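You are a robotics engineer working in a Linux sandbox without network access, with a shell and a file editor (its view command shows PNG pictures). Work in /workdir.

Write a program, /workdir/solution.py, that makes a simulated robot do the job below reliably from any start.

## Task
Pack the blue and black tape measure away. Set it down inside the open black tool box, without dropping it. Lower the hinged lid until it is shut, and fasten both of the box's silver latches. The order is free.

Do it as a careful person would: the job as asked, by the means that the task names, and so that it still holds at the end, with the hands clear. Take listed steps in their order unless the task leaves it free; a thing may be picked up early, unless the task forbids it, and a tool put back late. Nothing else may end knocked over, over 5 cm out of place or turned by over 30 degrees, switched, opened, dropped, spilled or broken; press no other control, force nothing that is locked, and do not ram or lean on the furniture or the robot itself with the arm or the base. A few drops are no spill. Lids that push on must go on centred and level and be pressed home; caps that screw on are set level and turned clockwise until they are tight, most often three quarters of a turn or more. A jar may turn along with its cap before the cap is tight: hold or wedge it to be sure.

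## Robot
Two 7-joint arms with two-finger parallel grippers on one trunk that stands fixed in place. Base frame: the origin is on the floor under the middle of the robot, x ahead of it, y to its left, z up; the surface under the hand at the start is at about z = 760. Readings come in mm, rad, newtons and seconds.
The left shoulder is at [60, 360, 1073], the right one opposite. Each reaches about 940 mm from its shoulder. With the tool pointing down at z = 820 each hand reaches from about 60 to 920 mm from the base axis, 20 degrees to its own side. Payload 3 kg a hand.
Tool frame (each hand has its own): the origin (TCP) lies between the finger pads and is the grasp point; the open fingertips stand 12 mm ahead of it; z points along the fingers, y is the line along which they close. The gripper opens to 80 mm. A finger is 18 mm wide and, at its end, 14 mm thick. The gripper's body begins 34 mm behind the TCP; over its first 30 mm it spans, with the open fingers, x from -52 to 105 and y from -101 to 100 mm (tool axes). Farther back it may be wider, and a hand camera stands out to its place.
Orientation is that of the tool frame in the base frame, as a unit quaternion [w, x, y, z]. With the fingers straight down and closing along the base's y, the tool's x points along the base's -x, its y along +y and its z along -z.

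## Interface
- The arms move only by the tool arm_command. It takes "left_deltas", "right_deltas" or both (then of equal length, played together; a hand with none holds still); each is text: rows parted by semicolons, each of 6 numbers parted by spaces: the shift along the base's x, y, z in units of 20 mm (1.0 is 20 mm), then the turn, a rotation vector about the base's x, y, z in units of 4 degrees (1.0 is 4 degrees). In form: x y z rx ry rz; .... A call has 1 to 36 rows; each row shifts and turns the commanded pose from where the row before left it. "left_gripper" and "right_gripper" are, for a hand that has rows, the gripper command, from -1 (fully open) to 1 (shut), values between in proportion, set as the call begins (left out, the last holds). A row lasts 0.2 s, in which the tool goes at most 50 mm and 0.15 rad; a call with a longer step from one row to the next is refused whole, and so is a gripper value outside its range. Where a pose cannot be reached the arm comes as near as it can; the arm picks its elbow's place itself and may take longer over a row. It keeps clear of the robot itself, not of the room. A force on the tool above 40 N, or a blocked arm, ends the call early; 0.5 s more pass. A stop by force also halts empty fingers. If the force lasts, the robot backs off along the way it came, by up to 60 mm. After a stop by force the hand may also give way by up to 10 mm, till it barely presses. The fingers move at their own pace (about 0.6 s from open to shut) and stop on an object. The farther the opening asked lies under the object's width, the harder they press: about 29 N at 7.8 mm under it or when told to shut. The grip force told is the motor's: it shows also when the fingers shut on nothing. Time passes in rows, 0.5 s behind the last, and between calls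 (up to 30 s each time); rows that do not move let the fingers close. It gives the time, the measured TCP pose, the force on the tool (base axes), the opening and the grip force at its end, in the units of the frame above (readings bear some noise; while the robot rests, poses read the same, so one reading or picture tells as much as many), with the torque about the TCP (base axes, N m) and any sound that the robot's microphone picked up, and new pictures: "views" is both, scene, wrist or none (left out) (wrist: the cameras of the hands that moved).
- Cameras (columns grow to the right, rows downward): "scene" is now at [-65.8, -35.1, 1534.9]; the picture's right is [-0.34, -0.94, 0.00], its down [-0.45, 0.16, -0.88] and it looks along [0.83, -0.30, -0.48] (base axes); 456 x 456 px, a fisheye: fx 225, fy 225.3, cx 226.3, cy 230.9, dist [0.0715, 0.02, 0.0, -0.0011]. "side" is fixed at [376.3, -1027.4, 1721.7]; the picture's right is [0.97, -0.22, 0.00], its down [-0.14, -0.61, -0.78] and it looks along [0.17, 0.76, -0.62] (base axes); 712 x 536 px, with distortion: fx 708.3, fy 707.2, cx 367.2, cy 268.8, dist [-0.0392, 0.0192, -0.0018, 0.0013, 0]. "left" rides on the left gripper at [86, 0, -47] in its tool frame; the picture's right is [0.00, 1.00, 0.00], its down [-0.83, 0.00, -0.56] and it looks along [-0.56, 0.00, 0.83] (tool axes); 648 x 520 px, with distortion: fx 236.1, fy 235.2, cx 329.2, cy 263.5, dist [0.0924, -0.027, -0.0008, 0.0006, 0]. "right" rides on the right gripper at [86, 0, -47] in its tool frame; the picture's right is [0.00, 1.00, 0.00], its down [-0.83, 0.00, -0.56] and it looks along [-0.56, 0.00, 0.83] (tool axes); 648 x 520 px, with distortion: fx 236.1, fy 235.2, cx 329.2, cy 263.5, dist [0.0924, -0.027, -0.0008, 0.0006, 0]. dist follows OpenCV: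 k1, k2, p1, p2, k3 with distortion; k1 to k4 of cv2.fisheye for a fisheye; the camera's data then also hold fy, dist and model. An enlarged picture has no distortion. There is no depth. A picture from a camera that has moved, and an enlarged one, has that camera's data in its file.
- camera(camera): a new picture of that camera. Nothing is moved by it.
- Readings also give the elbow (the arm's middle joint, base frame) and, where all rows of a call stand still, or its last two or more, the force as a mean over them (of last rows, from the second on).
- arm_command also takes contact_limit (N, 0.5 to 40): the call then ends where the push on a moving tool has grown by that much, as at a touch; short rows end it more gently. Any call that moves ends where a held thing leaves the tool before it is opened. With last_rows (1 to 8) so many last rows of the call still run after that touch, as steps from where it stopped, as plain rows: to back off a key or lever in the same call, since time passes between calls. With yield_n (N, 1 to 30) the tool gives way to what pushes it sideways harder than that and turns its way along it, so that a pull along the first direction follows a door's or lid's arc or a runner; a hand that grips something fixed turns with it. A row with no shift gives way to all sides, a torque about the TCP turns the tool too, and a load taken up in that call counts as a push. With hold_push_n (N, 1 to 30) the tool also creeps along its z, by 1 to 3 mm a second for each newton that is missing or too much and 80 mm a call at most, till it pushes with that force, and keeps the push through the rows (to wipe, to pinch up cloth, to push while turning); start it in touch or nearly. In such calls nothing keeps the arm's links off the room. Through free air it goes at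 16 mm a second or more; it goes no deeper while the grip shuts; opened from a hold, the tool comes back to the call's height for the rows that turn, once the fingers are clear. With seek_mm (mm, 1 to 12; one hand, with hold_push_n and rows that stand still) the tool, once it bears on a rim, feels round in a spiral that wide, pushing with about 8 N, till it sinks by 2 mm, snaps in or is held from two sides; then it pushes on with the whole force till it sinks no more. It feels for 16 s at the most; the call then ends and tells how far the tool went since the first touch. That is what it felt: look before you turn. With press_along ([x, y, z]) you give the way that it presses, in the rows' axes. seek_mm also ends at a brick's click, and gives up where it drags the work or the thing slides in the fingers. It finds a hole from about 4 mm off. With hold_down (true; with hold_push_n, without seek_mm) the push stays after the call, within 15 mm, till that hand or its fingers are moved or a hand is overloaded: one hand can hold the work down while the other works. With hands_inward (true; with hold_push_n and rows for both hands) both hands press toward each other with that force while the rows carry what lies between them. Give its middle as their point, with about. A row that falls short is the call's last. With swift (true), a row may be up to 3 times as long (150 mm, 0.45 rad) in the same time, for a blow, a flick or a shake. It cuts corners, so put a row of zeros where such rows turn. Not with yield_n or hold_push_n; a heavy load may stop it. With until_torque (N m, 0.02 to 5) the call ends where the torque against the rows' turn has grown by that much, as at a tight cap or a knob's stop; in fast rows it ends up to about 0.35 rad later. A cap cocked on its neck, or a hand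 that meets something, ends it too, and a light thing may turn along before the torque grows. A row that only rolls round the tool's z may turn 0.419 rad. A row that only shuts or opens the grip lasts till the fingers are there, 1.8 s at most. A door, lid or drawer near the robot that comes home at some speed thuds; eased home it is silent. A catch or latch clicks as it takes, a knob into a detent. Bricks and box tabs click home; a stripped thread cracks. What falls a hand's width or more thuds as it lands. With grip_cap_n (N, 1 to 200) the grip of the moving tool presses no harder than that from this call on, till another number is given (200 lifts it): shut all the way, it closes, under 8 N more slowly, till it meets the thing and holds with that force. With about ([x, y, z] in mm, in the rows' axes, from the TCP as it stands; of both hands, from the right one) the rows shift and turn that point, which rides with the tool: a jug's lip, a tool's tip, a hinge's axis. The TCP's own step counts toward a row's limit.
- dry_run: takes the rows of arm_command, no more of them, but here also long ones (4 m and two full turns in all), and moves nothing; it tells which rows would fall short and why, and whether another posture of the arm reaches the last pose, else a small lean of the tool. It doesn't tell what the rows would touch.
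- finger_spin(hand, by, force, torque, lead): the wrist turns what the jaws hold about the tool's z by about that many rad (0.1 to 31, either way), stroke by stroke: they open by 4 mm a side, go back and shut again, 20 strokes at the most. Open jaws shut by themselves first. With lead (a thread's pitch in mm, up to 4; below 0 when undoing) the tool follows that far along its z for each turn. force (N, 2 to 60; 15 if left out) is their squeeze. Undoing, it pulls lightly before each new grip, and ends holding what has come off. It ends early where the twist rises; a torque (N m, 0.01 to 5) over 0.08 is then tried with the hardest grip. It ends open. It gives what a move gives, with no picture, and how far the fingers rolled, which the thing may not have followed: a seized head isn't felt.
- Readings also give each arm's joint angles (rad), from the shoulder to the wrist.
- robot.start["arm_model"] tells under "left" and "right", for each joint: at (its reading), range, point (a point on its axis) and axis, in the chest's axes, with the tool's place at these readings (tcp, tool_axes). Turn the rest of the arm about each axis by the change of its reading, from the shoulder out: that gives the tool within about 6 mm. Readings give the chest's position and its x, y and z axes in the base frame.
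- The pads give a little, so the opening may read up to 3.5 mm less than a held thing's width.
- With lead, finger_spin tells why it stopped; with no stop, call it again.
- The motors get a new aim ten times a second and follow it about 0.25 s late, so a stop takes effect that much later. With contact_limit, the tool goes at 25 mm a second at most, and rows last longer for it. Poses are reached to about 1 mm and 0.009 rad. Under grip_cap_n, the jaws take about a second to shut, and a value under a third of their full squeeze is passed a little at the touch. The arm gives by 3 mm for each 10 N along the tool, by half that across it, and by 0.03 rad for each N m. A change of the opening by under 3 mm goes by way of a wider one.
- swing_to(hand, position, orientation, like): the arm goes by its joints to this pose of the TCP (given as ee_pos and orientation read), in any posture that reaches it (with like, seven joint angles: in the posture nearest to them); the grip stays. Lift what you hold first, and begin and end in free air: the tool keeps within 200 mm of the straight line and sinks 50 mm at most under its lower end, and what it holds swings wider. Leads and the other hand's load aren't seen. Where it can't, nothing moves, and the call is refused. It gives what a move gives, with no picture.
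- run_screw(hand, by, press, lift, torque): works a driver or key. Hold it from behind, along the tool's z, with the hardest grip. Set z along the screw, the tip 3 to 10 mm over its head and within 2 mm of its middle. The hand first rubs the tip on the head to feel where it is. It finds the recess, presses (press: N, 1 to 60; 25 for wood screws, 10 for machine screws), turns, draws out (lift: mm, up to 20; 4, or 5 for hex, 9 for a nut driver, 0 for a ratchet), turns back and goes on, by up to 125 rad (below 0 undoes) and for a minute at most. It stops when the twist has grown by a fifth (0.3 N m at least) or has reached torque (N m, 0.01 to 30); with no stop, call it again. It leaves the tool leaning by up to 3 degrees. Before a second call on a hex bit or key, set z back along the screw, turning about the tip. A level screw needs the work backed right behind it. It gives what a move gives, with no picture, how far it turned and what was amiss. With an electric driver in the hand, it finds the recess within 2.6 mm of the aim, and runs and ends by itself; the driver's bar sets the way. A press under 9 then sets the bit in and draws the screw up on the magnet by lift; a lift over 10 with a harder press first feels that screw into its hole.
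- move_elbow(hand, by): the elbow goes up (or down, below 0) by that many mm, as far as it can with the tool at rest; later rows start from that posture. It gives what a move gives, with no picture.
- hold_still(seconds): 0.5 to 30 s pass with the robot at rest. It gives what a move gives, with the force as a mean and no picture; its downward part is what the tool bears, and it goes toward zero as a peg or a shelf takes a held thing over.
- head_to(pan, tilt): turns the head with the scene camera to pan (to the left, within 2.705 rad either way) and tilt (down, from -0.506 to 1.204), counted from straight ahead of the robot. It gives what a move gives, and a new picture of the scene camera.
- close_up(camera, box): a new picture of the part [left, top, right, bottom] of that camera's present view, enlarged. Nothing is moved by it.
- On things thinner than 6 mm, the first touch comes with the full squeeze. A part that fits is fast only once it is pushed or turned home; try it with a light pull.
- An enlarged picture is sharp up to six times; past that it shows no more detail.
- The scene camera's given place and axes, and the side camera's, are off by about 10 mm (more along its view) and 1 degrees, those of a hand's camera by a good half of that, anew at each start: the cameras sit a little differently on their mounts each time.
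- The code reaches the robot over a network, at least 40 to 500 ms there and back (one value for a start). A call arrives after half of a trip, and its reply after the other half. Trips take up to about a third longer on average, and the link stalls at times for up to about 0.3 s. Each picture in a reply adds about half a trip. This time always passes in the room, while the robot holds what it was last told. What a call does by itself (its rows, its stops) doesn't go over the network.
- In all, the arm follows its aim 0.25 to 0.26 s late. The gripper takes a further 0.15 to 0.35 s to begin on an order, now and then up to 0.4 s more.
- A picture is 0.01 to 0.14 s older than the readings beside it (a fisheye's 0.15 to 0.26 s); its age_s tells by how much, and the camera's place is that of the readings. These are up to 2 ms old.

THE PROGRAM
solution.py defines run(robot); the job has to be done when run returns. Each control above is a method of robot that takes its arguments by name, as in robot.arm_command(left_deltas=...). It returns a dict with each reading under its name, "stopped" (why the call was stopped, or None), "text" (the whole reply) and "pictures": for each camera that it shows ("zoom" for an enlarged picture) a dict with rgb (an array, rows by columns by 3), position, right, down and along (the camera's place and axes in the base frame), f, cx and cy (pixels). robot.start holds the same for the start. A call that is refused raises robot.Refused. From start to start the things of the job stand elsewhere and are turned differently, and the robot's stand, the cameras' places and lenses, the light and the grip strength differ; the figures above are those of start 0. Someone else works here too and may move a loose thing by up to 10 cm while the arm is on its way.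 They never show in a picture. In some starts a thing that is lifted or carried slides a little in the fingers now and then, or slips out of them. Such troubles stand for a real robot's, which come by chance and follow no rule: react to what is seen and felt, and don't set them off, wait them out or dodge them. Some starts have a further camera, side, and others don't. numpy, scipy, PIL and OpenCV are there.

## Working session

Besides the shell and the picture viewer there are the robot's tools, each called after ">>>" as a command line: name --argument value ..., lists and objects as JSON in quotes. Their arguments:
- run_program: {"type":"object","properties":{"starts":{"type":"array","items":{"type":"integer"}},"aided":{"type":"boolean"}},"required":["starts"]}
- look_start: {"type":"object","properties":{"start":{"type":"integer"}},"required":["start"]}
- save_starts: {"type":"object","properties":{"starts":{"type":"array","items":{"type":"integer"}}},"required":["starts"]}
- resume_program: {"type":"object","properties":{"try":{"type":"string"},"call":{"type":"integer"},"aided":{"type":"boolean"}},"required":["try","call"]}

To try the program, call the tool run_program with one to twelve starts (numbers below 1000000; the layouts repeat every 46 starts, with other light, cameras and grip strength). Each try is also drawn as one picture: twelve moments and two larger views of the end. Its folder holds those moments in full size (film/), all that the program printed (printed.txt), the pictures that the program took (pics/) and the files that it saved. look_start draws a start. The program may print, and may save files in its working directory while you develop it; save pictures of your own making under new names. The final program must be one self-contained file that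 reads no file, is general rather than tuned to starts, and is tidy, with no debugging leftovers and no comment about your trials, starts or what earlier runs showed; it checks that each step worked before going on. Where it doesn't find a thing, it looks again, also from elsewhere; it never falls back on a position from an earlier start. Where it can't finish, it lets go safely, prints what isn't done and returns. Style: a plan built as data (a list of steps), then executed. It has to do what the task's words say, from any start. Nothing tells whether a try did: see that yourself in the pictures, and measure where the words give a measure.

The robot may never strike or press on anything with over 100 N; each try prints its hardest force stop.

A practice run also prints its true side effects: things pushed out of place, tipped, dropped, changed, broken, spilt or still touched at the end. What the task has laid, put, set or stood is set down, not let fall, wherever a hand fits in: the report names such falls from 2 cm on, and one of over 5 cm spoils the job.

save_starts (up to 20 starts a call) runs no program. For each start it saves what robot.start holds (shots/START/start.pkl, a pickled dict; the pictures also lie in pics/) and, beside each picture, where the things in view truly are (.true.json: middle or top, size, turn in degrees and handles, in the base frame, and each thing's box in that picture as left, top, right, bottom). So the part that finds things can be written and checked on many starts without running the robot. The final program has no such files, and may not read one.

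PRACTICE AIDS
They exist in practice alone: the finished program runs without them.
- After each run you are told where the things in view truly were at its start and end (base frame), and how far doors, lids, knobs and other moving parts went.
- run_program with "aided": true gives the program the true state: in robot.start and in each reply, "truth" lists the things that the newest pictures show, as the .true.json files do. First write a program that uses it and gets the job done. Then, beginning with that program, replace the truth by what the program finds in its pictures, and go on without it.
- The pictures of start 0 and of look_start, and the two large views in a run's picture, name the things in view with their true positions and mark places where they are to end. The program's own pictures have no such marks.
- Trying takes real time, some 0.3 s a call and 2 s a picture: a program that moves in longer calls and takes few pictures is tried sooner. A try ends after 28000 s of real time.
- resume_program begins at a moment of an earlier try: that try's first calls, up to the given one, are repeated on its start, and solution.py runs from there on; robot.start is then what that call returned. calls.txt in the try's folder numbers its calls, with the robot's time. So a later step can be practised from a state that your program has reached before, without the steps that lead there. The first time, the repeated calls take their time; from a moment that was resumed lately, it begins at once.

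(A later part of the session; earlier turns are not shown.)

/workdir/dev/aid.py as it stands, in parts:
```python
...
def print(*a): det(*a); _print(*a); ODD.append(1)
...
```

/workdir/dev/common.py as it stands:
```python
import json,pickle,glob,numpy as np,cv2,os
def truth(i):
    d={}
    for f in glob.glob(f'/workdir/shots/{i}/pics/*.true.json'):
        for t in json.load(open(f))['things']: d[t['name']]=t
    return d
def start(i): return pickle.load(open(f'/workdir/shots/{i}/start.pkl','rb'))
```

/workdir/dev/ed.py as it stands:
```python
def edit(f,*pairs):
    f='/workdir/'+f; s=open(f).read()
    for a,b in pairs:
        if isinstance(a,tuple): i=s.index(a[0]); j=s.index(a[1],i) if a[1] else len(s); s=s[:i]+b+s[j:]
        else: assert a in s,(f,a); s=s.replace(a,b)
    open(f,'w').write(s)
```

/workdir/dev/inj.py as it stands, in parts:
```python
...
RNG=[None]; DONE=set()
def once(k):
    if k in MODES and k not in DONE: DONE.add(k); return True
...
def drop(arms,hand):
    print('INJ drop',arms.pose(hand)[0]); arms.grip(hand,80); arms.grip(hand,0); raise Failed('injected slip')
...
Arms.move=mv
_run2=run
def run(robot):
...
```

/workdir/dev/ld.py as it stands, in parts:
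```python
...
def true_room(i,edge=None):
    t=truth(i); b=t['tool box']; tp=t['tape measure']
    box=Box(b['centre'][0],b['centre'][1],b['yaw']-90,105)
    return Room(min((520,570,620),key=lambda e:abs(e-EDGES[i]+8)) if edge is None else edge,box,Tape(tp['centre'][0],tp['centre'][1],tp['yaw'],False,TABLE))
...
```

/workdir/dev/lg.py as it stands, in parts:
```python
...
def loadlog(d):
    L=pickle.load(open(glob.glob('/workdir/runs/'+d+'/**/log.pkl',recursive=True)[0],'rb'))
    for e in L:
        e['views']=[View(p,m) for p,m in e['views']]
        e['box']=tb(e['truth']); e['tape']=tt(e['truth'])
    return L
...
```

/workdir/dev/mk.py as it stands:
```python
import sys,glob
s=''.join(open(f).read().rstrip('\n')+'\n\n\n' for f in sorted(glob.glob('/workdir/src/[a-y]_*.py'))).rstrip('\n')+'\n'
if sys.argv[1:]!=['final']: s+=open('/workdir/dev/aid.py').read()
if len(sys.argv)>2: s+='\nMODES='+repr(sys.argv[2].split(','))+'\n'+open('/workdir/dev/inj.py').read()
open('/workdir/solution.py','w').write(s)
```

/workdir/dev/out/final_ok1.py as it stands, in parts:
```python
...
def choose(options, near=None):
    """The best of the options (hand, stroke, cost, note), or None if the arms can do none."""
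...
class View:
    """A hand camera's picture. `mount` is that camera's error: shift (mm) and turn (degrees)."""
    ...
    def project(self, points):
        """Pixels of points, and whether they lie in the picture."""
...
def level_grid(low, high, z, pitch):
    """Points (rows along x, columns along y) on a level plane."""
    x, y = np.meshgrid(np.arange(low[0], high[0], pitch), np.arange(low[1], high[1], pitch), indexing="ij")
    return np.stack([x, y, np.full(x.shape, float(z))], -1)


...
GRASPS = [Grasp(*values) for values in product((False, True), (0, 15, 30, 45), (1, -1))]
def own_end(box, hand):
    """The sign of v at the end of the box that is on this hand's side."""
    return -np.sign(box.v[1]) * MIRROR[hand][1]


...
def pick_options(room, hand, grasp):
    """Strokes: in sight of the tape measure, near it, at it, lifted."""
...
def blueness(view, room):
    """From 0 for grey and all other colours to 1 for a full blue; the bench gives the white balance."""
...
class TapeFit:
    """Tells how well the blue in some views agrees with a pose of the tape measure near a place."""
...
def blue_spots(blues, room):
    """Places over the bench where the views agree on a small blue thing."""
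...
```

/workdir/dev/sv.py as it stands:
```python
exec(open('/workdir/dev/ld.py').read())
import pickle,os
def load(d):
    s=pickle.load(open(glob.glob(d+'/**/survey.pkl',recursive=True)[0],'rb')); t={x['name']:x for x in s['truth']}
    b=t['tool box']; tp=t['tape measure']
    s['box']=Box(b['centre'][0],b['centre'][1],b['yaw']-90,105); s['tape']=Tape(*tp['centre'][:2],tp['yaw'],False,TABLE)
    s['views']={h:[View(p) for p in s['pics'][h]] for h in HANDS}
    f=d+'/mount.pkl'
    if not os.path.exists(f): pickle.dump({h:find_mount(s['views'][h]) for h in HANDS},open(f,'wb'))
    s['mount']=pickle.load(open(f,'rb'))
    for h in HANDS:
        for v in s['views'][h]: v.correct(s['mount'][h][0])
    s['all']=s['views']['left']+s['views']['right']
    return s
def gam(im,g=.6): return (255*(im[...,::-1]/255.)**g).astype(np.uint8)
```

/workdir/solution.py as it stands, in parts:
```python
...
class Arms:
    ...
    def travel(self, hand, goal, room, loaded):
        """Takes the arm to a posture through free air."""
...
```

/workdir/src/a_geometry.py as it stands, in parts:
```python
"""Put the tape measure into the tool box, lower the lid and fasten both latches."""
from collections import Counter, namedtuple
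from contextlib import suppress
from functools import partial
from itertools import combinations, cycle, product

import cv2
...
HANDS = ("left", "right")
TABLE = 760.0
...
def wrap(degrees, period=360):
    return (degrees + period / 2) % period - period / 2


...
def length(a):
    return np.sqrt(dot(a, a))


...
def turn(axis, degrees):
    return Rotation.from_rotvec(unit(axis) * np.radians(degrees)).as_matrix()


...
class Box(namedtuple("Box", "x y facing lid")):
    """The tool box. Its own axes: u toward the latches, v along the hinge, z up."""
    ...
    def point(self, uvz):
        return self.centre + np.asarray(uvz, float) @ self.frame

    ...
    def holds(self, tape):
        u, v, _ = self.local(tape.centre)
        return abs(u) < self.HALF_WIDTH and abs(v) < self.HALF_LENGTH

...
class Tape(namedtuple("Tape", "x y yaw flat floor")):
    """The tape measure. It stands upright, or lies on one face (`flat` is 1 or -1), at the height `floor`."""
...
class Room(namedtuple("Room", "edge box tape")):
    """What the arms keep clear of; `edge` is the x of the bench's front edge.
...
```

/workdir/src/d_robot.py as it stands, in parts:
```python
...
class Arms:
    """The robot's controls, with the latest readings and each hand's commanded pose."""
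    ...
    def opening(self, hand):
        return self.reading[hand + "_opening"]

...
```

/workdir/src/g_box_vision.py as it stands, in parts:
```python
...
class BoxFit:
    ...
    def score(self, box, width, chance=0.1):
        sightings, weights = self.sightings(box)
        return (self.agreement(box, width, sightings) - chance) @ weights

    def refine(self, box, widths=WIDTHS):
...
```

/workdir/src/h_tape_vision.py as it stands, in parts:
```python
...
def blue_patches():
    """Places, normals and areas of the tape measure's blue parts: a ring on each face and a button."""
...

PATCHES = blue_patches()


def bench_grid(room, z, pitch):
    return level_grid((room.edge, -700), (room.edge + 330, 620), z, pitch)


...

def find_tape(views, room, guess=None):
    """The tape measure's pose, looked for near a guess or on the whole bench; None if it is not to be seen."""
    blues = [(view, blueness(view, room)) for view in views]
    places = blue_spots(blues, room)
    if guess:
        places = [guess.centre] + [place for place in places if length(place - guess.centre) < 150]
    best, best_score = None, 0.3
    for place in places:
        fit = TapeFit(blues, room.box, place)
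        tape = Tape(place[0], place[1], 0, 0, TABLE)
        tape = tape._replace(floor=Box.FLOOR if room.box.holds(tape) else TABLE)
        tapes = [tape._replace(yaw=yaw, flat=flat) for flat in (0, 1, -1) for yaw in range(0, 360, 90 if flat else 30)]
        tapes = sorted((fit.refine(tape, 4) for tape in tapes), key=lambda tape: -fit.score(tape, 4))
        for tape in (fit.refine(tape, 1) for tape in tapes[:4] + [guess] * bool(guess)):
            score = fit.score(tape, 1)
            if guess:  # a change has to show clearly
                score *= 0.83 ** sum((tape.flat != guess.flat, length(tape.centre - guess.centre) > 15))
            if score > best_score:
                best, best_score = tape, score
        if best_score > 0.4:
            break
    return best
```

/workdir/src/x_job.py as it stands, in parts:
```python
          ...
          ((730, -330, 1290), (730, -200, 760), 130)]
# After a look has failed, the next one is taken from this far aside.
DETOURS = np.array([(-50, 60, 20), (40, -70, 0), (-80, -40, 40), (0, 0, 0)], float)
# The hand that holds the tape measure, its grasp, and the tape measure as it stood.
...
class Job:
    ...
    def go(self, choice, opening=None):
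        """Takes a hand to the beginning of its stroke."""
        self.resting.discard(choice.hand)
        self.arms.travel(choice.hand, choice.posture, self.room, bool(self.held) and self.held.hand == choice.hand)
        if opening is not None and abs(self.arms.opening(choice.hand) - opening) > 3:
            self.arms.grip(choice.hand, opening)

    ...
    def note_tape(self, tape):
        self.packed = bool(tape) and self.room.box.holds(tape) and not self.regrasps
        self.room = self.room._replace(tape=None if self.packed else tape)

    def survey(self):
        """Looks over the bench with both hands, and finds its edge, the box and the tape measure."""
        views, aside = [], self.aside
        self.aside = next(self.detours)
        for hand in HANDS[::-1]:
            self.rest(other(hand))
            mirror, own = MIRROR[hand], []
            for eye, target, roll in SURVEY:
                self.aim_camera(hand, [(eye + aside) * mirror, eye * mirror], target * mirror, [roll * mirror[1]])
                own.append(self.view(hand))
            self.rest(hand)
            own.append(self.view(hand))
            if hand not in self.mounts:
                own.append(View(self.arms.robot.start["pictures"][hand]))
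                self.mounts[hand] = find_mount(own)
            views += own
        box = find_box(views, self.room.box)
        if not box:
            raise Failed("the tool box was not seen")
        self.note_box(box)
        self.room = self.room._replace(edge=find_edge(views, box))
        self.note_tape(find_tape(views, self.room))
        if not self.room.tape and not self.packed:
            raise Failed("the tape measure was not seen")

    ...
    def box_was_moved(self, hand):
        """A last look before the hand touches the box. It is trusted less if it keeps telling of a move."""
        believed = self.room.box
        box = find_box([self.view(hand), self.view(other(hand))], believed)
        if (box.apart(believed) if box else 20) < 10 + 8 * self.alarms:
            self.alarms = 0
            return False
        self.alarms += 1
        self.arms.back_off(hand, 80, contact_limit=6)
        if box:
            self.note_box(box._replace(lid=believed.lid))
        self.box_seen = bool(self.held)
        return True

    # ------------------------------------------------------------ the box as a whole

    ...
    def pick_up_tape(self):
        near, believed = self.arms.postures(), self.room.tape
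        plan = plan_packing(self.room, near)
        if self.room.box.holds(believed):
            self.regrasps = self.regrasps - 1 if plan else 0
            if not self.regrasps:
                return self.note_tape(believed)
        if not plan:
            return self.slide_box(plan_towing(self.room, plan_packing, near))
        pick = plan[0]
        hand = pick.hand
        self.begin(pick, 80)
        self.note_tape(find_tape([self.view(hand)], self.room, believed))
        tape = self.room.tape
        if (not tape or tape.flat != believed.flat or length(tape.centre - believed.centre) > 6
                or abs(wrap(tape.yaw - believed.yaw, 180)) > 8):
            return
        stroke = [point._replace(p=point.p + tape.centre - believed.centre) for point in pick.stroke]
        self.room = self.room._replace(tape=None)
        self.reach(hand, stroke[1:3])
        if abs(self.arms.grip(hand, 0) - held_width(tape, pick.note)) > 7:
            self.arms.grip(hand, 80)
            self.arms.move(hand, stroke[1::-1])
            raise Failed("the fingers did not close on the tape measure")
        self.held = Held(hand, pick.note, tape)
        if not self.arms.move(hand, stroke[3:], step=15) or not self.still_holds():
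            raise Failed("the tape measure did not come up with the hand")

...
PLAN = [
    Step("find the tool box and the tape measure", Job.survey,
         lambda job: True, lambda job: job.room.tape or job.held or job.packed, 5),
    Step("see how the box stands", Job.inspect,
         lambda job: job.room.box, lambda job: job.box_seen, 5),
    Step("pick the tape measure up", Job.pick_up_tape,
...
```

```bash
cd /workdir && cat > /tmp/t.py <<'EOF'
import glob,re,sys,numpy as np
out=[]
for d in sorted(glob.glob('/workdir/runs/0[23]*')):
    try: L=open(d+'/detail.txt').read().split('\n')
    except: continue
    rows=[(np.array(m[1].split(),float),float(m[2]),m[3],l) for l in L if (m:=re.search(r'arm \w \[([^\]]*)\] F.* op ([\d.]+) cl=([\d.]*)',l))]
    g=None
    for k,(p,op,cl,l) in enumerate(rows):
        if k and rows[k-1][1]>78 and 25<op<72 and p[2]<820: g=p[2],op
        if cl=='3' and g and rows[k+1][2]!='3': out.append((round(p[2]-g[0],1),round(op-g[1],1),d[14:])); g=None
out.sort(); print(len(out),out[:4],out[-8:]); print(sorted(o[1] for o in out)[:4],sorted(o[1] for o in out)[-4:])
EOF
python3 /tmp/t.py
```

```text
80 [(np.float64(-0.1), 0.0, '033_start97'), (np.float64(0.0), 0.0, '036_start141'), (np.float64(0.1), -0.1, '033_start124'), (np.float64(0.2), 0.0, '033_start111')] [(np.float64(4.3), 0.0, '035_start141'), (np.float64(4.3), 0.2, '031_start131'), (np.float64(4.4), 0.0, '028_start102'), (np.float64(4.5), -0.1, '031_start129'), (np.float64(4.6), -0.1, '030_start110'), (np.float64(5.6), 0.1, '026_start94'), (np.float64(7.0), 0.4, '033_start130'), (np.float64(38.2), -0.4, '035_start146')]
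[-0.8, -0.7, -0.5, -0.4] [0.1, 0.2, 0.3, 0.4]
```

```bash
cd /workdir && python3 - <<'EOF'
s=open('dev/inj.py').read()
s=s.replace("_run2=run","""_sw=Arms.swing; CNT=[None]
def sw(self,hand,goal):
    _sw(self,hand,goal)
    if 25<self.opening(hand)<72:
        CNT[0]=(CNT[0] or int(RNG[0].integers(2,8)))-1
        if not CNT[0] and once('dropmid'): drop(self,hand)
Arms.swing=sw
_run2=run""")
open('dev/inj.py','w').write(s)
EOF
python3 dev/mk.py dev dropmid
cat > dev/p4.py <<'EOF'
exec(open('/workdir/dev/ld.py').read())
import pickle,os
rng=np.random.default_rng(1); res=Counter()
for n in range(int(sys.argv[1])):
    i=int(rng.integers(46)); room=true_room(i); f=f'/workdir/dev/out/room{i}.pkl'
    if os.path.exists(f): room=room._replace(box=Box(*pickle.load(open(f,'rb'))))
    b=room.box; flat=int(rng.random()<0.6); x,y,_=b.point((rng.uniform(-55,55),own_end(b,'right')*rng.uniform(-20,150),0))
    room=room._replace(tape=Tape(x,y,rng.uniform(0,360),flat,b.FLOOR))
    ok=any(choose(pick_options(room,h,g)) for h in HANDS for g in GRASPS)
    res[flat,ok]+=1
print(sorted(res.items()))
EOF
time python3 dev/p4.py 80
```

```text
[((0, False), 22), ((0, True), 9), ((1, False), 30), ((1, True), 19)]
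real	0m25.205s
user	0m25.177s
sys	0m0.140s
```

>>> run_program --starts '[151,152,153,154,156,157]' --aided true

```text
start 151: the program ran to its end; ended at 476 s after 219 calls; force stops 0; side effects: none; picture: runs/037_start151/film.png
truly, at the start (base frame, mm): tape measure middle [612.0, -266.0, 793.0], turned -140.0 degrees; tool box middle [684.0, 64.0, 821.0], turned -72.0 degrees; tool box lid middle [850.0, 118.0, 978.0], turned to 105.0 degrees (shut 0.0, open 105.0); left tool box latch middle [521.0, 129.0, 855.0], turned to 90.0 degrees (shut 0.0, open 90.0); right tool box latch middle [590.0, -84.0, 855.0], turned to 90.0 degrees (shut 0.0, open 90.0)
truly, at the end (base frame, mm): tape measure middle [669.0, 129.0, 797.0], turned -58.0 degrees; tool box middle [687.0, 66.0, 821.0], turned -72.0 degrees; tool box lid middle [684.0, 65.0, 926.0], turned to -0.0 degrees (shut 0.0, open 105.0); left tool box latch middle [540.0, 137.0, 884.0], turned to 0.0 degrees (shut 0.0, open 90.0); right tool box latch middle [608.0, -76.0, 884.0], turned to 0.0 degrees (shut 0.0, open 90.0)
truly, parts that move: tool box lid turns from 0 (shut) to 105 (open) degrees: 105 at the start, -0 to 105 on the way, -0 at the end; left tool box latch turns from 0 (shut) to 90 (open) degrees: 90 at the start, -0 to 90 on the way, 0 at the end; right tool box latch turns from 0 (shut) to 90 (open) degrees: 90 at the start, 0 to 90 on the way, 0 at the end; degreaser bottle trigger turns from 0 (shut) to 20 (open) degrees: -0 at the start, -0 to -0 on the way, -0 at the end; parts scale tare button slides from 0 (shut) to 2 (open) mm: -0 at the start, -0 to -0 on the way, -0 at the end; bend key slides from 0 (shut) to 5 (open) mm: -0 at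 the start, -0 to -0 on the way, -0 at the end; gauge slider slides from 0 (shut) to 98 (open) mm: 0 at the start, 0 to 0 on the way, 0 at the end
INJ drop [ 660.4 -141.9  991.8]
Could not set the tape measure down in the box: injected slip.
cpu 106 surv pick pack surv pick pack lowe insp fast insp clea

start 152: the program ran to its end; ended at 654 s after 306 calls; force stops 0; side effects: none; picture: runs/037_start152/film.png
truly, at the start (base frame, mm): tape measure middle [751.0, -374.0, 793.0], turned -18.0 degrees; tool box middle [696.0, 233.0, 821.0], turned 98.0 degrees; tool box lid middle [523.0, 207.0, 978.0], turned to 105.0 degrees (shut 0.0, open 105.0); left tool box latch middle [846.0, 142.0, 855.0], turned to 90.0 degrees (shut 0.0, open 90.0); right tool box latch middle [813.0, 364.0, 855.0], turned to 90.0 degrees (shut 0.0, open 90.0)
truly, at the end (base frame, mm): tape measure middle [673.0, 160.0, 797.0], turned -21.0 degrees; tool box middle [695.0, 230.0, 821.0], turned 99.0 degrees; tool box lid middle [698.0, 230.0, 926.0], turned to -0.0 degrees (shut 0.0, open 105.0); left tool box latch middle [829.0, 137.0, 884.0], turned to 0.0 degrees (shut 0.0, open 90.0); right tool box latch middle [795.0, 359.0, 884.0], turned to 0.0 degrees (shut 0.0, open 90.0)
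truly, parts that move: tool box lid turns from 0 (shut) to 105 (open) degrees: 105 at the start, -0 to 105 on the way, -0 at the end; left tool box latch turns from 0 (shut) to 90 (open) degrees: 90 at the start, 0 to 90 on the way, 0 at the end; right tool box latch turns from 0 (shut) to 90 (open) degrees: 90 at the start, 0 to 90 on the way, 0 at the end; degreaser bottle trigger turns from 0 (shut) to 20 (open) degrees: -0 at the start, -0 to -0 on the way, -0 at the end; gauge slider slides from 0 (shut) to 98 (open) mm: 0 at the start, 0 to 0 on the way, 0 at the end; bend key slides from 0 (shut) to 5 (open) mm: -0 at the start, -0 to -0 on the way, -0 at the end; belt run key slides from 0 (shut) to 5 (open) mm: -0 at the start, -0 to -0 on the way, -0 at the end; belt stop key slides from 0 (shut) to 5 (open) mm: -0 at the start, -0 to -0 on the way, -0 at the end
INJ drop [ 665.8 -215.3  991.2]
HEARD 200.2 thud
Could not set the tape measure down in the box: injected slip.
cpu 199 surv pick slid insp pick pack surv pick pack lowe insp fast slid insp fast insp put_ slid insp clea

start 153: the program ran to its end; ended at 575 s after 273 calls; force stops 0; side effects: tape measure was dropped, not set down; picture: runs/037_start153/film.png
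truly, at the start (base frame, mm): tape measure middle [690.0, -278.0, 793.0], turned -117.0 degrees; tool box middle [705.0, 173.0, 821.0], turned 88.0 degrees; tool box lid middle [531.0, 180.0, 978.0], turned to 105.0 degrees (shut 0.0, open 105.0); left tool box latch middle [835.0, 55.0, 855.0], turned to 90.0 degrees (shut 0.0, open 90.0); right tool box latch middle [844.0, 279.0, 855.0], turned to 90.0 degrees (shut 0.0, open 90.0)
truly, at the end (base frame, mm): tape measure middle [692.0, 51.0, 797.0], turned 166.0 degrees; tool box middle [703.0, 173.0, 821.0], turned 88.0 degrees; tool box lid middle [705.0, 173.0, 926.0], turned to -0.0 degrees (shut 0.0, open 105.0); left tool box latch middle [817.0, 58.0, 884.0], turned to 0.0 degrees (shut 0.0, open 90.0); right tool box latch middle [825.0, 281.0, 884.0], turned to 0.0 degrees (shut 0.0, open 90.0)
truly, parts that move: tool box lid turns from 0 (shut) to 105 (open) degrees: 105 at the start, -0 to 105 on the way, -0 at the end; left tool box latch turns from 0 (shut) to 90 (open) degrees: 90 at the start, -0 to 90 on the way, 0 at the end; right tool box latch turns from 0 (shut) to 90 (open) degrees: 90 at the start, -0 to 90 on the way, 0 at the end; degreaser bottle trigger turns from 0 (shut) to 20 (open) degrees: -0 at the start, -0 to -0 on the way, -0 at the end; gauge slider slides from 0 (shut) to 98 (open) mm: 0 at the start, 0 to 0 on the way, 0 at the end; parts scale tare button slides from 0 (shut) to 2 (open) mm: -0 at the start, -0 to -0 on the way, -0 at the end; bend key slides from 0 (shut) to 5 (open) mm: -0 at the start, -0 to -0 on the way, -0 at the end; control switch turns from -45 (shut) to 45 (open) degrees: 45 at the start, 45 to 45 on the way, 45 at the end
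INJ drop [646.9  31.8 991.4]
HEARD 192.8 thud
Could not set the tape measure down in the box: injected slip.
cpu 180 surv pick slid insp pick pack surv pick lowe insp fast slid insp fast insp put_ slid insp clea

start 154: the program ran to its end; ended at 579 s after 265 calls; force stops 0; side effects: none; picture: runs/037_start154/film.png
truly, at the start (base frame, mm): tape measure middle [605.0, -148.0, 793.0], turned -159.0 degrees; tool box middle [690.0, 114.0, 821.0], turned -100.0 degrees; tool box lid middle [862.0, 85.0, 978.0], turned to 105.0 degrees (shut 0.0, open 105.0); left tool box latch middle [575.0, 247.0, 855.0], turned to 90.0 degrees (shut 0.0, open 90.0); right tool box latch middle [538.0, 26.0, 855.0], turned to 90.0 degrees (shut 0.0, open 90.0)
truly, at the end (base frame, mm): tape measure middle [646.0, 80.0, 798.0], turned 17.0 degrees; tool box middle [694.0, 113.0, 821.0], turned -99.0 degrees; tool box lid middle [691.0, 114.0, 926.0], turned to -0.0 degrees (shut 0.0, open 105.0); left tool box latch middle [596.0, 243.0, 884.0], turned to 0.0 degrees (shut 0.0, open 90.0); right tool box latch middle [559.0, 22.0, 884.0], turned to 0.0 degrees (shut 0.0, open 90.0)
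truly, parts that move: tool box lid turns from 0 (shut) to 105 (open) degrees: 105 at the start, -0 to 105 on the way, -0 at the end; left tool box latch turns from 0 (shut) to 90 (open) degrees: 90 at the start, 0 to 90 on the way, 0 at the end; right tool box latch turns from 0 (shut) to 90 (open) degrees: 90 at the start, 0 to 90 on the way, 0 at the end; degreaser bottle trigger turns from 0 (shut) to 20 (open) degrees: -0 at the start, -0 to -0 on the way, -0 at the end; gauge slider slides from 0 (shut) to 98 (open) mm: 0 at the start, 0 to 0 on the way, 0 at the end; parts scale tare button slides from 0 (shut) to 2 (open) mm: -0 at the start, -0 to -0 on the way, -0 at the end
TAPEERR survey 1 [ 261.8  821.8 -159.8    1. ]
Could not pick the tape measure up: no way was found to slide the box.
INJ drop [628.2 -48.  988.1]
HEARD 245.1 thud
Could not set the tape measure down in the box: injected slip.
cpu 175 surv pick slid surv pick pack surv pick pack lowe insp fast insp clea

start 156: the program ran to its end; ended at 669 s after 303 calls; force stops 0; side effects: none; picture: runs/037_start156/film.png
truly, at the start (base frame, mm): tape measure middle [630.0, -309.0, 793.0], turned 123.0 degrees; tool box middle [742.0, 37.0, 821.0], turned 83.0 degrees; tool box lid middle [569.0, 58.0, 978.0], turned to 105.0 degrees (shut 0.0, open 105.0); left tool box latch middle [863.0, -90.0, 855.0], turned to 90.0 degrees (shut 0.0, open 90.0); right tool box latch middle [889.0, 132.0, 855.0], turned to 90.0 degrees (shut 0.0, open 90.0)
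truly, at the end (base frame, mm): tape measure middle [698.0, 13.0, 797.0], turned 143.0 degrees; tool box middle [741.0, 39.0, 821.0], turned 84.0 degrees; tool box lid middle [744.0, 38.0, 926.0], turned to -0.0 degrees (shut 0.0, open 105.0); left tool box latch middle [846.0, -86.0, 884.0], turned to 0.0 degrees (shut 0.0, open 90.0); right tool box latch middle [871.0, 137.0, 884.0], turned to 0.0 degrees (shut 0.0, open 90.0)
truly, parts that move: tool box lid turns from 0 (shut) to 105 (open) degrees: 105 at the start, -0 to 105 on the way, -0 at the end; left tool box latch turns from 0 (shut) to 90 (open) degrees: 90 at the start, 0 to 90 on the way, 0 at the end; right tool box latch turns from 0 (shut) to 90 (open) degrees: 90 at the start, 0 to 90 on the way, 0 at the end; degreaser bottle trigger turns from 0 (shut) to 20 (open) degrees: -0 at the start, -0 to -0 on the way, -0 at the end; parts scale tare button slides from 0 (shut) to 2 (open) mm: -0 at the start, -0 to -0 on the way, -0 at the end; gauge slider slides from 0 (shut) to 98 (open) mm: 0 at the start, 0 to 0 on the way, 0 at the end; bend key slides from 0 (shut) to 5 (open) mm: -0 at the start, -0 to -0 on the way, -0 at the end; belt run key slides from 0 (shut) to 5 (open) mm: -0 at the start, -0 to -0 on the way, -0 at the end
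INJ drop [ 632.6 -314.4  959.3]
HEARD 208.3 thud
Could not set the tape measure down in the box: injected slip.
cpu 138 surv pick slid insp pick pack surv pick pack lowe insp fast slid insp fast insp put_ slid insp clea

start 157: the program ran to its end; ended at 462 s after 225 calls; force stops 0; side effects: none; picture: runs/037_start157/film.png
truly, at the start (base frame, mm): tape measure middle [741.0, -340.0, 793.0], turned 104.0 degrees; tool box middle [706.0, 93.0, 821.0], turned -86.0 degrees; tool box lid middle [880.0, 106.0, 978.0], turned to 105.0 degrees (shut 0.0, open 105.0); left tool box latch middle [563.0, 195.0, 855.0], turned to 90.0 degrees (shut 0.0, open 90.0); right tool box latch middle [580.0, -29.0, 855.0], turned to 90.0 degrees (shut 0.0, open 90.0)
truly, at the end (base frame, mm): tape measure middle [713.0, 53.0, 797.0], turned -130.0 degrees; tool box middle [711.0, 94.0, 821.0], turned -86.0 degrees; tool box lid middle [708.0, 94.0, 926.0], turned to -0.0 degrees (shut 0.0, open 105.0); left tool box latch middle [585.0, 197.0, 884.0], turned to 0.0 degrees (shut 0.0, open 90.0); right tool box latch middle [601.0, -27.0, 884.0], turned to 0.0 degrees (shut 0.0, open 90.0)
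truly, parts that move: tool box lid turns from 0 (shut) to 105 (open) degrees: 105 at the start, -0 to 105 on the way, -0 at the end; left tool box latch turns from 0 (shut) to 90 (open) degrees: 90 at the start, 0 to 90 on the way, 0 at the end; right tool box latch turns from 0 (shut) to 90 (open) degrees: 90 at the start, 0 to 90 on the way, 0 at the end; degreaser bottle trigger turns from 0 (shut) to 20 (open) degrees: -0 at the start, -0 to -0 on the way, -0 at the end; bend key slides from 0 (shut) to 5 (open) mm: -0 at the start, -0 to -0 on the way, -0 at the end; parts scale tare button slides from 0 (shut) to 2 (open) mm: -0 at the start, -0 to -0 on the way, -0 at the end; control switch turns from -45 (shut) to 45 (open) degrees: 45 at the start, 45 to 45 on the way, 45 at the end; belt run key slides from 0 (shut) to 5 (open) mm: -0 at the start, -0 to -0 on the way, -0 at the end
INJ drop [712.7   6.6 963.6]
HEARD 129.0 thud
Could not set the tape measure down in the box: injected slip.
cpu 101 surv pick pack surv pick pack lowe insp fast insp clea
```

```bash
cd /workdir && cat dev/v9.py | head -30; cat > /tmp/t.py <<'EOF'
exec(open('/workdir/dev/ld.py').read())
import pickle
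L=pickle.load(open('/workdir/runs/037_start154/log.pkl','rb'))
for k in (1,3):
    e=L[k]; views=[View(p,m) for p,m in e['views']]; a=e['args'][0]; room=Room(a[0],Box(*a[1]),None); print(e['who'],e['res'],room, e['truth']['tape measure']['centre'])
    blues=[(v,blueness(v,room)) for v in views]
    for place in blue_spots(blues,room):
        fit=TapeFit(blues,room.box,place); tape=Tape(place[0],place[1],0,0,TABLE)
        ts=[tape._replace(yaw=y,flat=f) for f in (0,1,-1) for y in range(0,360,90 if f else 30)]
        ts=sorted((fit.refine(t,4) for t in ts),key=lambda t:-fit.score(t,4))
        t=max((fit.refine(t,1) for t in ts[:4]),key=lambda t:fit.score(t,1)); print('  ',place,len(fit.views),np.array(t),round(fit.score(t,1),3))
    if k==1:
        tt=np.array(e['truth']['tape measure']['centre']); ims=[]
        for v,b in blues:
            (u,w),ok=v.project(tt); u,w=int(np.clip(u,30,617)),int(np.clip(w,30,489))
            im=v.rgb[w-30:w+30,u-30:u+30]; bb=np.dstack([np.uint8(b[w-30:w+30,u-30:u+30]*255)]*3)
            ims.append(cv2.resize(np.vstack([im,bb]),None,fx=2,fy=2,interpolation=cv2.INTER_NEAREST))
        cv2.imwrite('/tmp/o.png',np.hstack(ims)[...,::-1])
EOF
python3 /tmp/t.py
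```

```text
exec(open('/workdir/dev/lg.py').read())
def err(b,t):
    d=(b.centre-t.centre)@turn(Z,t.yaw); return np.array([d[0],d[1],wrap(b.yaw-t.yaw),abs(b.flat)-t.flat])
for d in sys.argv[1:]:
    for i,e in enumerate(loadlog(d)):
        if e['kind']=='tape':
            r,g=e['args']; room=Room(r[0],Box(*r[1]),None); t=time.time(); b=find_tape(e['views'],room,g and Tape(*g)); t=time.time()-t
            blues=[(v,blueness(v,room)) for v in e['views']]
            far=[]
            for p in blue_spots(blues,room)[:3]:
                if length(p-e['tape'].centre)>60:
                    f=TapeFit(blues,room.box,p); far.append(max(f.score(f.refine(f.refine(Tape(p[0],p[1],y,fl,TABLE),4),1),1) for y in (0,90,180,270) for fl in (0,1)))
            print(d,i,len(e['views']),b and (err(b,e['tape']),round(float(TapeFit(blues,room.box,b.centre).score(b,1)),2)),np.round(far,2),f'{t:.1f}s')
survey (np.float64(866.7675587305055), np.float64(673.84338002301), np.float64(41.20118833847528), -1, 760.0) Room(edge=np.float64(570.5403582180029), box=Box(x=np.float64(690.5403582180029), y=np.float64(114.18738481153324), facing=np.float64(170.40180942832797), lid=105.0), tape=None) [605.0, -148.0, 793.0]
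   [ 570.54 -164.    798.  ] 10 [ 597.93 -149.76   48.63    1.    760.  ] 0.272
   [ 762.54 -700.    798.  ] 6 [ 820.33 -692.99  -21.28    0.    760.  ] 0.151
   [866.54 616.   798.  ] 8 [866.77 673.84  41.2   -1.   760.  ] 0.319
   [ 622.54 -680.    798.  ] 5 [ 590.9  -645.64  114.77    0.    760.  ] 0.101
survey (np.float64(604.5040999966974), np.float64(-147.60455045282646), np.float64(200.31681142026247), 0, 760.0) Room(edge=np.float64(570.8174712723724), box=Box(x=np.float64(690.8174712723724), y=np.float64(113.92690990218134), facing=np.float64(170.40559578467736), lid=105.0), tape=None) [605.0, -148.0, 793.0]
   [ 582.82 -164.    798.  ] 7 [ 604.5  -147.6   200.32    0.    760.  ] 0.482
   [ 778.82 -696.    798.  ] 5 [ 857.88 -706.94   76.42    0.    760.  ] 0.236
   [ 622.82 -680.    798.  ] 4 [ 589.45 -645.89  -60.16    0.    760.  ] 0.104
   [858.82 616.   798.  ] 5 [868.17 673.34 -46.27   1.   760.  ] 0.22
   [570.82 272.   798.  ] 8 [579.03 272.53 281.37   0.   760.  ] 0.007
```

View /tmp/o.png

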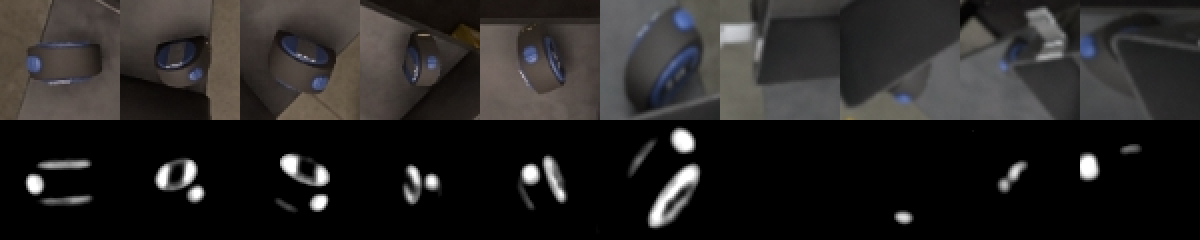

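```bash
cd /workdir && cat > /tmp/e1.py <<'EOF'
exec(open('/workdir/dev/ed.py').read())
edit('src/h_tape_vision.py',(('def find_tape(',None),'''def rough_tapes(blues, box, place):
    """The likeliest poses near a place, and the fit that rates them; it is made anew if they lie far off."""
    for _ in range(2):
        fit = TapeFit(blues, box, place)
        tape = Tape(place[0], place[1], 0, 0, TABLE)
        tape = tape._replace(floor=Box.FLOOR if box.holds(tape) else TABLE)
        tapes = [tape._replace(yaw=yaw, flat=flat) for flat in (0, 1, -1) for yaw in range(0, 360, 90 if flat else 30)]
        tapes = sorted((fit.refine(tape, 4) for tape in tapes), key=lambda tape: -fit.score(tape, 4))
        if length(tapes[0].centre - tape.centre) < 22:
            break
        place = tapes[0].centre
    return tapes[:4], fit


def find_tape(views, room, guess=None):
    """The tape measure's pose, looked for near a guess or on the whole bench; None if it is not to be seen."""
    blues = [(view, blueness(view, room)) for view in views]
    places = blue_spots(blues, room)
    if guess:
        places = [guess.centre] + [place for place in places if length(place - guess.centre) < 150]
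    best, best_score = None, 0.3
    for place in places:
        tapes, fit = rough_tapes(blues, room.box, place)
        for tape in (fit.refine(tape, 1) for tape in tapes + [guess] * bool(guess)):
            score = fit.score(tape, 1)
            if guess:  # a change has to show clearly
                score *= 0.83 ** sum((tape.flat != guess.flat, length(tape.centre - guess.centre) > 15))
            if score > best_score and BENCH_SPAN[0] < tape.y < BENCH_SPAN[1]:
                best, best_score = tape, score
        if best_score > 0.4:
            break
    return best
'''),('''    return level_grid((room.edge, -700), (room.edge + 330, 620), z, pitch)''','''    return level_grid((room.edge, BENCH_SPAN[0]), (room.edge + 330, BENCH_SPAN[1]), z, pitch)'''),
('PATCHES = blue_patches()\n','PATCHES = blue_patches()\nBENCH_SPAN = (-700, 620)  # of y, where the bench is free of equipment\n'))
EOF
python3 /tmp/e1.py; ls runs/*/log.pkl | wc -l; cat dev/lg.py
cat > dev/v10.py <<'EOF'
exec(open('/workdir/dev/lg.py').read())
import os
def err(b,t):
    d=(b.centre-t.centre)@turn(Z,t.yaw); return np.array([d[0],d[1],wrap(b.yaw-t.yaw),abs(b.flat)-t.flat])
n=0; S=[]
for f in sorted(glob.glob('/workdir/runs/0[23]*/log.pkl'))[int(sys.argv[1])::2]:
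    d=f.split('/')[-2]
    try: L=loadlog(d)
    except Exception as x: continue
    for i,e in enumerate(L):
        if e['kind']=='tape' and e.get('tape'):
            r,g=e['args']; room=Room(r[0],Box(*r[1]),None); t=time.time(); b=find_tape(e['views'],room,g and Tape(*g)); t=time.time()-t; n+=1
            E=b and err(b,e['tape'])
            if b and not g: S.append(round(float(TapeFit([(v,blueness(v,room)) for v in e['views']],room.box,b.centre).score(b,1)),2))
            if not b or np.abs(E[:2]).max()>4 or E[3] or (not b.flat and abs(E[2])>5): print(d,i,len(e['views']),E,'old',e['res'] and err(Tape(*e['res']),e['tape']),f'{t:.1f}s',flush=True)
print(n,sorted(S)[:8],len(S))
EOF
(python3 dev/v10.py 0 > /tmp/a.txt 2>&1 & python3 dev/v10.py 1 > /tmp/b.txt 2>&1; wait); cat /tmp/a.txt /tmp/b.txt
```

```text
44
exec(open('/workdir/dev/sv.py').read())
def tb(T): b=T['tool box']; return Box(b['centre'][0],b['centre'][1],b['yaw']-90,T['tool box lid']['now'])
def tt(T):
    b=T['tape measure']; return Tape(b['centre'][0],b['centre'][1],b['yaw'],b['tilt']>45,b['foot_top_z'][0])
def loadlog(d):
    L=pickle.load(open(glob.glob('/workdir/runs/'+d+'/**/log.pkl',recursive=True)[0],'rb'))
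    for e in L:
        e['views']=[View(p,m) for p,m in e['views']]
        e['box']=tb(e['truth']); e['tape']=tt(e['truth'])
    return L
def mont(ims,cols,f='/workdir/dev/out/a.png',scale=1):
    ims=list(ims)
    while len(ims)%cols: ims.append(ims[0]*0)
    m=np.vstack([np.hstack(ims[i:i+cols]) for i in range(0,len(ims),cols)])
    cv2.imwrite(f,cv2.resize(m,None,fx=scale,fy=scale,interpolation=cv2.INTER_AREA))
def overlay_tape(v,room,tapes):
    im=gam(v.rgb).copy()
    for t,c in zip(tapes,((0,0,255),(0,255,0))):
        if t:
            R=turn(Z,t.yaw)@turn(X,90*t.flat)
            for q in v.project(t.centre+PATCHES[0][::2]@R.T)[0]: cv2.circle(im,np.int32(q).tolist(),0,c,-1)
    return im
def overlay_box(v,box,c=(0,0,255),im=None):
    im=gam(v.rgb).copy() if im is None else im; p,d=box_lines(box); sh,_=sighting(v,box,p,d)
    for q in v.project(p[sh])[0]: cv2.circle(im,np.int32(q).tolist(),0,c,-1)
    return im
Still running in the background as job /tmp/bash_jobs.1000/dc047cf1e97c (pid 4894).
```

```bash
cat /tmp/a.txt /tmp/b.txt | cut -c1-150
```

```text
033_start105 4 8 None old None 34.6s
033_start105 6 8 None old None 49.8s
033_start105 8 8 None old None 41.2s
033_start105 10 8 None old None 38.2s
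033_start105 12 8 None old None 37.7s
033_start119 4 8 None old None 33.7s
033_start119 6 8 None old None 33.1s
033_start119 8 8 None old None 40.4s
033_start119 10 8 None old None 34.7s
033_start119 12 8 None old None 40.6s
033_start97 4 8 [-0.15  0.01  1.26 -1.  ] old [-0.15  0.01  1.26 -1.  ] 19.7s
033_start97 5 1 [ 3.21 -1.08 -1.22 -1.  ] old [ 3.21 -1.08 -1.22 -1.  ] 1.9s
033_start97 8 8 [ 1.44  0.1  -2.31 -1.  ] old [ 1.44  0.1  -2.31 -1.  ] 13.8s
033_start97 9 1 [-1.02  0.32 -0.1  -1.  ] old [-1.02  0.32 -0.1  -1.  ] 1.4s
033_start97 11 1 [-0.06 -0.14  0.07 -1.  ] old [-0.06 -0.14  0.07 -1.  ] 1.1s
035_start141 6 1 [-5.4   1.04  0.11  0.  ] old [-5.4   1.04  0.11  0.  ] 1.5s
035_start141 11 1 [-5.09  0.83 -1.12  0.  ] old [-5.09  0.83 -1.12  0.  ] 0.9s
109 [0.41, 0.42, 0.42, 0.44, 0.46, 0.47, 0.47, 0.48] 36
033_start124 4 8 [ 4.18  1.48 -1.78 -1.  ] old [ 4.18  1.48 -1.78 -1.  ] 7.3s
033_start124 5 1 [-0.6   0.68 -4.89 -1.  ] old [-0.6   0.68 -4.89 -1.  ] 1.5s
033_start124 7 8 [ 3.92  1.49 -0.45 -1.  ] old [ 3.92  1.49 -0.45 -1.  ] 6.5s
033_start124 8 1 [-0.25  0.97 -3.83 -1.  ] old [-0.25  0.97 -3.83 -1.  ] 1.2s
033_start124 10 8 [ 3.36  2.   -0.03 -1.  ] old [ 3.36  2.   -0.03 -1.  ] 7.8s
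033_start124 11 1 [10.68 -0.15 -3.04 -1.  ] old [10.68 -0.15 -3.04 -1.  ] 1.2s
033_start124 12 1 [11.19 -0.43 -2.32 -1.  ] old [11.19 -0.43 -2.32 -1.  ] 1.3s
033_start124 15 8 [ 4.58  0.45 -4.24 -1.  ] old [ 4.58  0.45 -4.24 -1.  ] 6.6s
033_start124 16 1 [12.51 -0.43 -2.31 -1.  ] old [12.51 -0.43 -2.31 -1.  ] 1.0s
033_start124 17 1 [13.07 -0.28 -3.01 -1.  ] old [13.07 -0.28 -3.01 -1.  ] 1.1s
033_start124 19 1 [12.43 -0.53 -3.46 -1.  ] old [12.43 -0.53 -3.46 -1.  ] 1.1s
033_start99 4 8 None old None 49.4s
033_start99 6 8 None old None 43.1s
033_start99 8 8 None old None 33.0s
033_start99 10 8 None old None 31.7s
033_start99 12 8 None old None 34.2s
037_start154 6 8 [ 2.2  -0.28  1.43 -1.  ] old [ 2.2  -0.28  1.43 -1.  ] 5.9s
037_start154 7 1 [   0.64   -0.37 -177.21   -1.  ] old [   0.64   -0.37 -177.21   -1.  ] 0.9s
037_start154 9 1 [   0.74    0.17 -177.3    -1.  ] old [   0.74    0.17 -177.3    -1.  ] 0.8s
108 [0.42, 0.45, 0.47, 0.47, 0.47, 0.47, 0.47, 0.48] 40
```

```bash
cd /workdir && cat > /tmp/e1.py <<'EOF'
exec(open('/workdir/dev/ed.py').read())
edit('src/a_geometry.py',('"""Put the tape measure into the tool box, lower the lid and fasten both latches."""','''"""Put the tape measure into the tool box, lower the lid and fasten both latches.

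The hand cameras find the box and the tape measure by fitting models of them. Each stroke is chosen on a
model of the arms before it is made. Where the arms cannot work on the box as it stands, they slide it on
the bench and put it back at the end. PLAN, at the end of the file, lists the steps.
"""'''))
edit('src/x_job.py',
('''            if not self.regrasps:
                return self.note_tape(believed)''','''            if not self.regrasps:
                print("Not done: the tape measure was not set down; it fell into the box and cannot be taken up again.")
                return self.note_tape(believed)'''),
('''        if not box:
            self.aside = next(self.detours)
            raise''','''        if not box:
            raise'''),
('''        self.box_seen = bool(self.held)
        self.room = self.room._replace(tape=None)
''','''        self.box_seen = bool(self.held)
        self.room = self.room._replace(tape=None)
        self.aside = next(self.detours)
'''),
('# After a look has failed, the next one is taken from this far aside.','# A look that has to be repeated is taken from this far aside.'),
('(-80, -40, 40), (0, 0, 0)]','(-80, -40, 40), (20, 70, 10), (0, 0, 0)]'),
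('''        self.arms.travel(choice.hand, choice.posture, self.room, bool(self.held) and self.held.hand == choice.hand)
''','''        loaded = bool(self.held) and self.held.hand == choice.hand
        self.arms.travel(choice.hand, choice.posture, self.room, loaded)
'''))
EOF
python3 /tmp/e1.py; python3 dev/mk.py final; awk 'length>120{print FILENAME":"FNR": "$0}' src/*.py | sed 's/src\///'; python3 - <<'EOF'
import ast,re,collections
s=open('/workdir/solution.py').read(); t=ast.parse(s)
names=collections.Counter(re.findall(r'[A-Za-z_]\w*',s))
d=set()
for n in ast.walk(t):
    if isinstance(n,(ast.FunctionDef,ast.ClassDef)): d.add(n.name)
    elif isinstance(n,ast.Name) and isinstance(n.ctx,ast.Store): d.add(n.id)
    elif isinstance(n,ast.Attribute) and isinstance(n.ctx,ast.Store): d.add(n.attr)
    elif isinstance(n,ast.alias): d.add(n.asname or n.name)
    elif isinstance(n,ast.arg): d.add(n.arg)
print('once:',[x for x in d if names[x]<2])
for f in ast.walk(t):
    if isinstance(f,ast.FunctionDef):
        st={n.id for n in ast.walk(f) if isinstance(n,ast.Name) and isinstance(n.ctx,ast.Store)}|{a.arg for a in f.args.args}
        ld={n.id for n in ast.walk(f) if isinstance(n,ast.Name) and isinstance(n.ctx,ast.Load)}
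        if st-ld-{'_','self'}: print(f.name,st-ld)
print(len(s.split('\n')), re.findall(r'open\(|truth|pickle|dbg',s))
EOF
```

```text
c_plan.py:99:             costs = totals.min(1) + np.maximum(35 - gap, 0) ** 2 / 200 + (z + 3 * np.maximum(room.edge + 50 - x, 0)) / 600
f_strokes.py:178:             stroke.append(Point(p, rolled(axes(turn(across, lean) @ along, across), side), None, room._replace(box=box)))
f_strokes.py:231:     y = box.y if length(goal.centre - (x, box.y, 0)) > 35 or abs(angle) < 10 else goal.y + np.copysign(35, box.y - goal.y)
g_box_vision.py:23: BODY_CORE = np.array([(1, 0, -.07, 37), (-1, 0, -.07, 37), (0, 1, -.06, 141), (0, -1, -.06, 141), (0, 0, 1, 878), (0, 0, -1, -700)])
g_box_vision.py:24: LID_CORE = np.array([(1, 0, .1, 204), (-1, 0, .1, -8), (0, 1, .1, 193), (0, -1, .1, 193), (0, 0, 1, 49), (0, 0, -1, -3)])
g_box_vision.py:104:                                 method="Nelder-Mead", options={"initial_simplex": simplex, "xatol": 0.15 * width, "fatol": 1e9}).x)
g_box_vision.py:125:             maps.append(cv2.filter2D(field @ np.float32([-cos(2 * facing), sin(2 * facing)]), -1, kernel)[57:-57, 57:-57])
g_box_vision.py:141:     box = max(map(fit.refine, sorted(boxes, key=lambda box: -fit.score(box, 4.0))[:2]), key=lambda box: fit.score(box, 1.0))
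h_tape_vision.py:48:                 self.views.append((view, scale, around, {width: cv2.GaussianBlur(blue, (0, 0), width * scale) for width in (4, 1)}))
x_job.py:132:             eyes = [box.point((u, 0, height)) + away * side + self.aside for side in (230, 130, 330) for u in (130, 60, 0)]
once: ['LID_LENGTH', 'run']
1552 []
```

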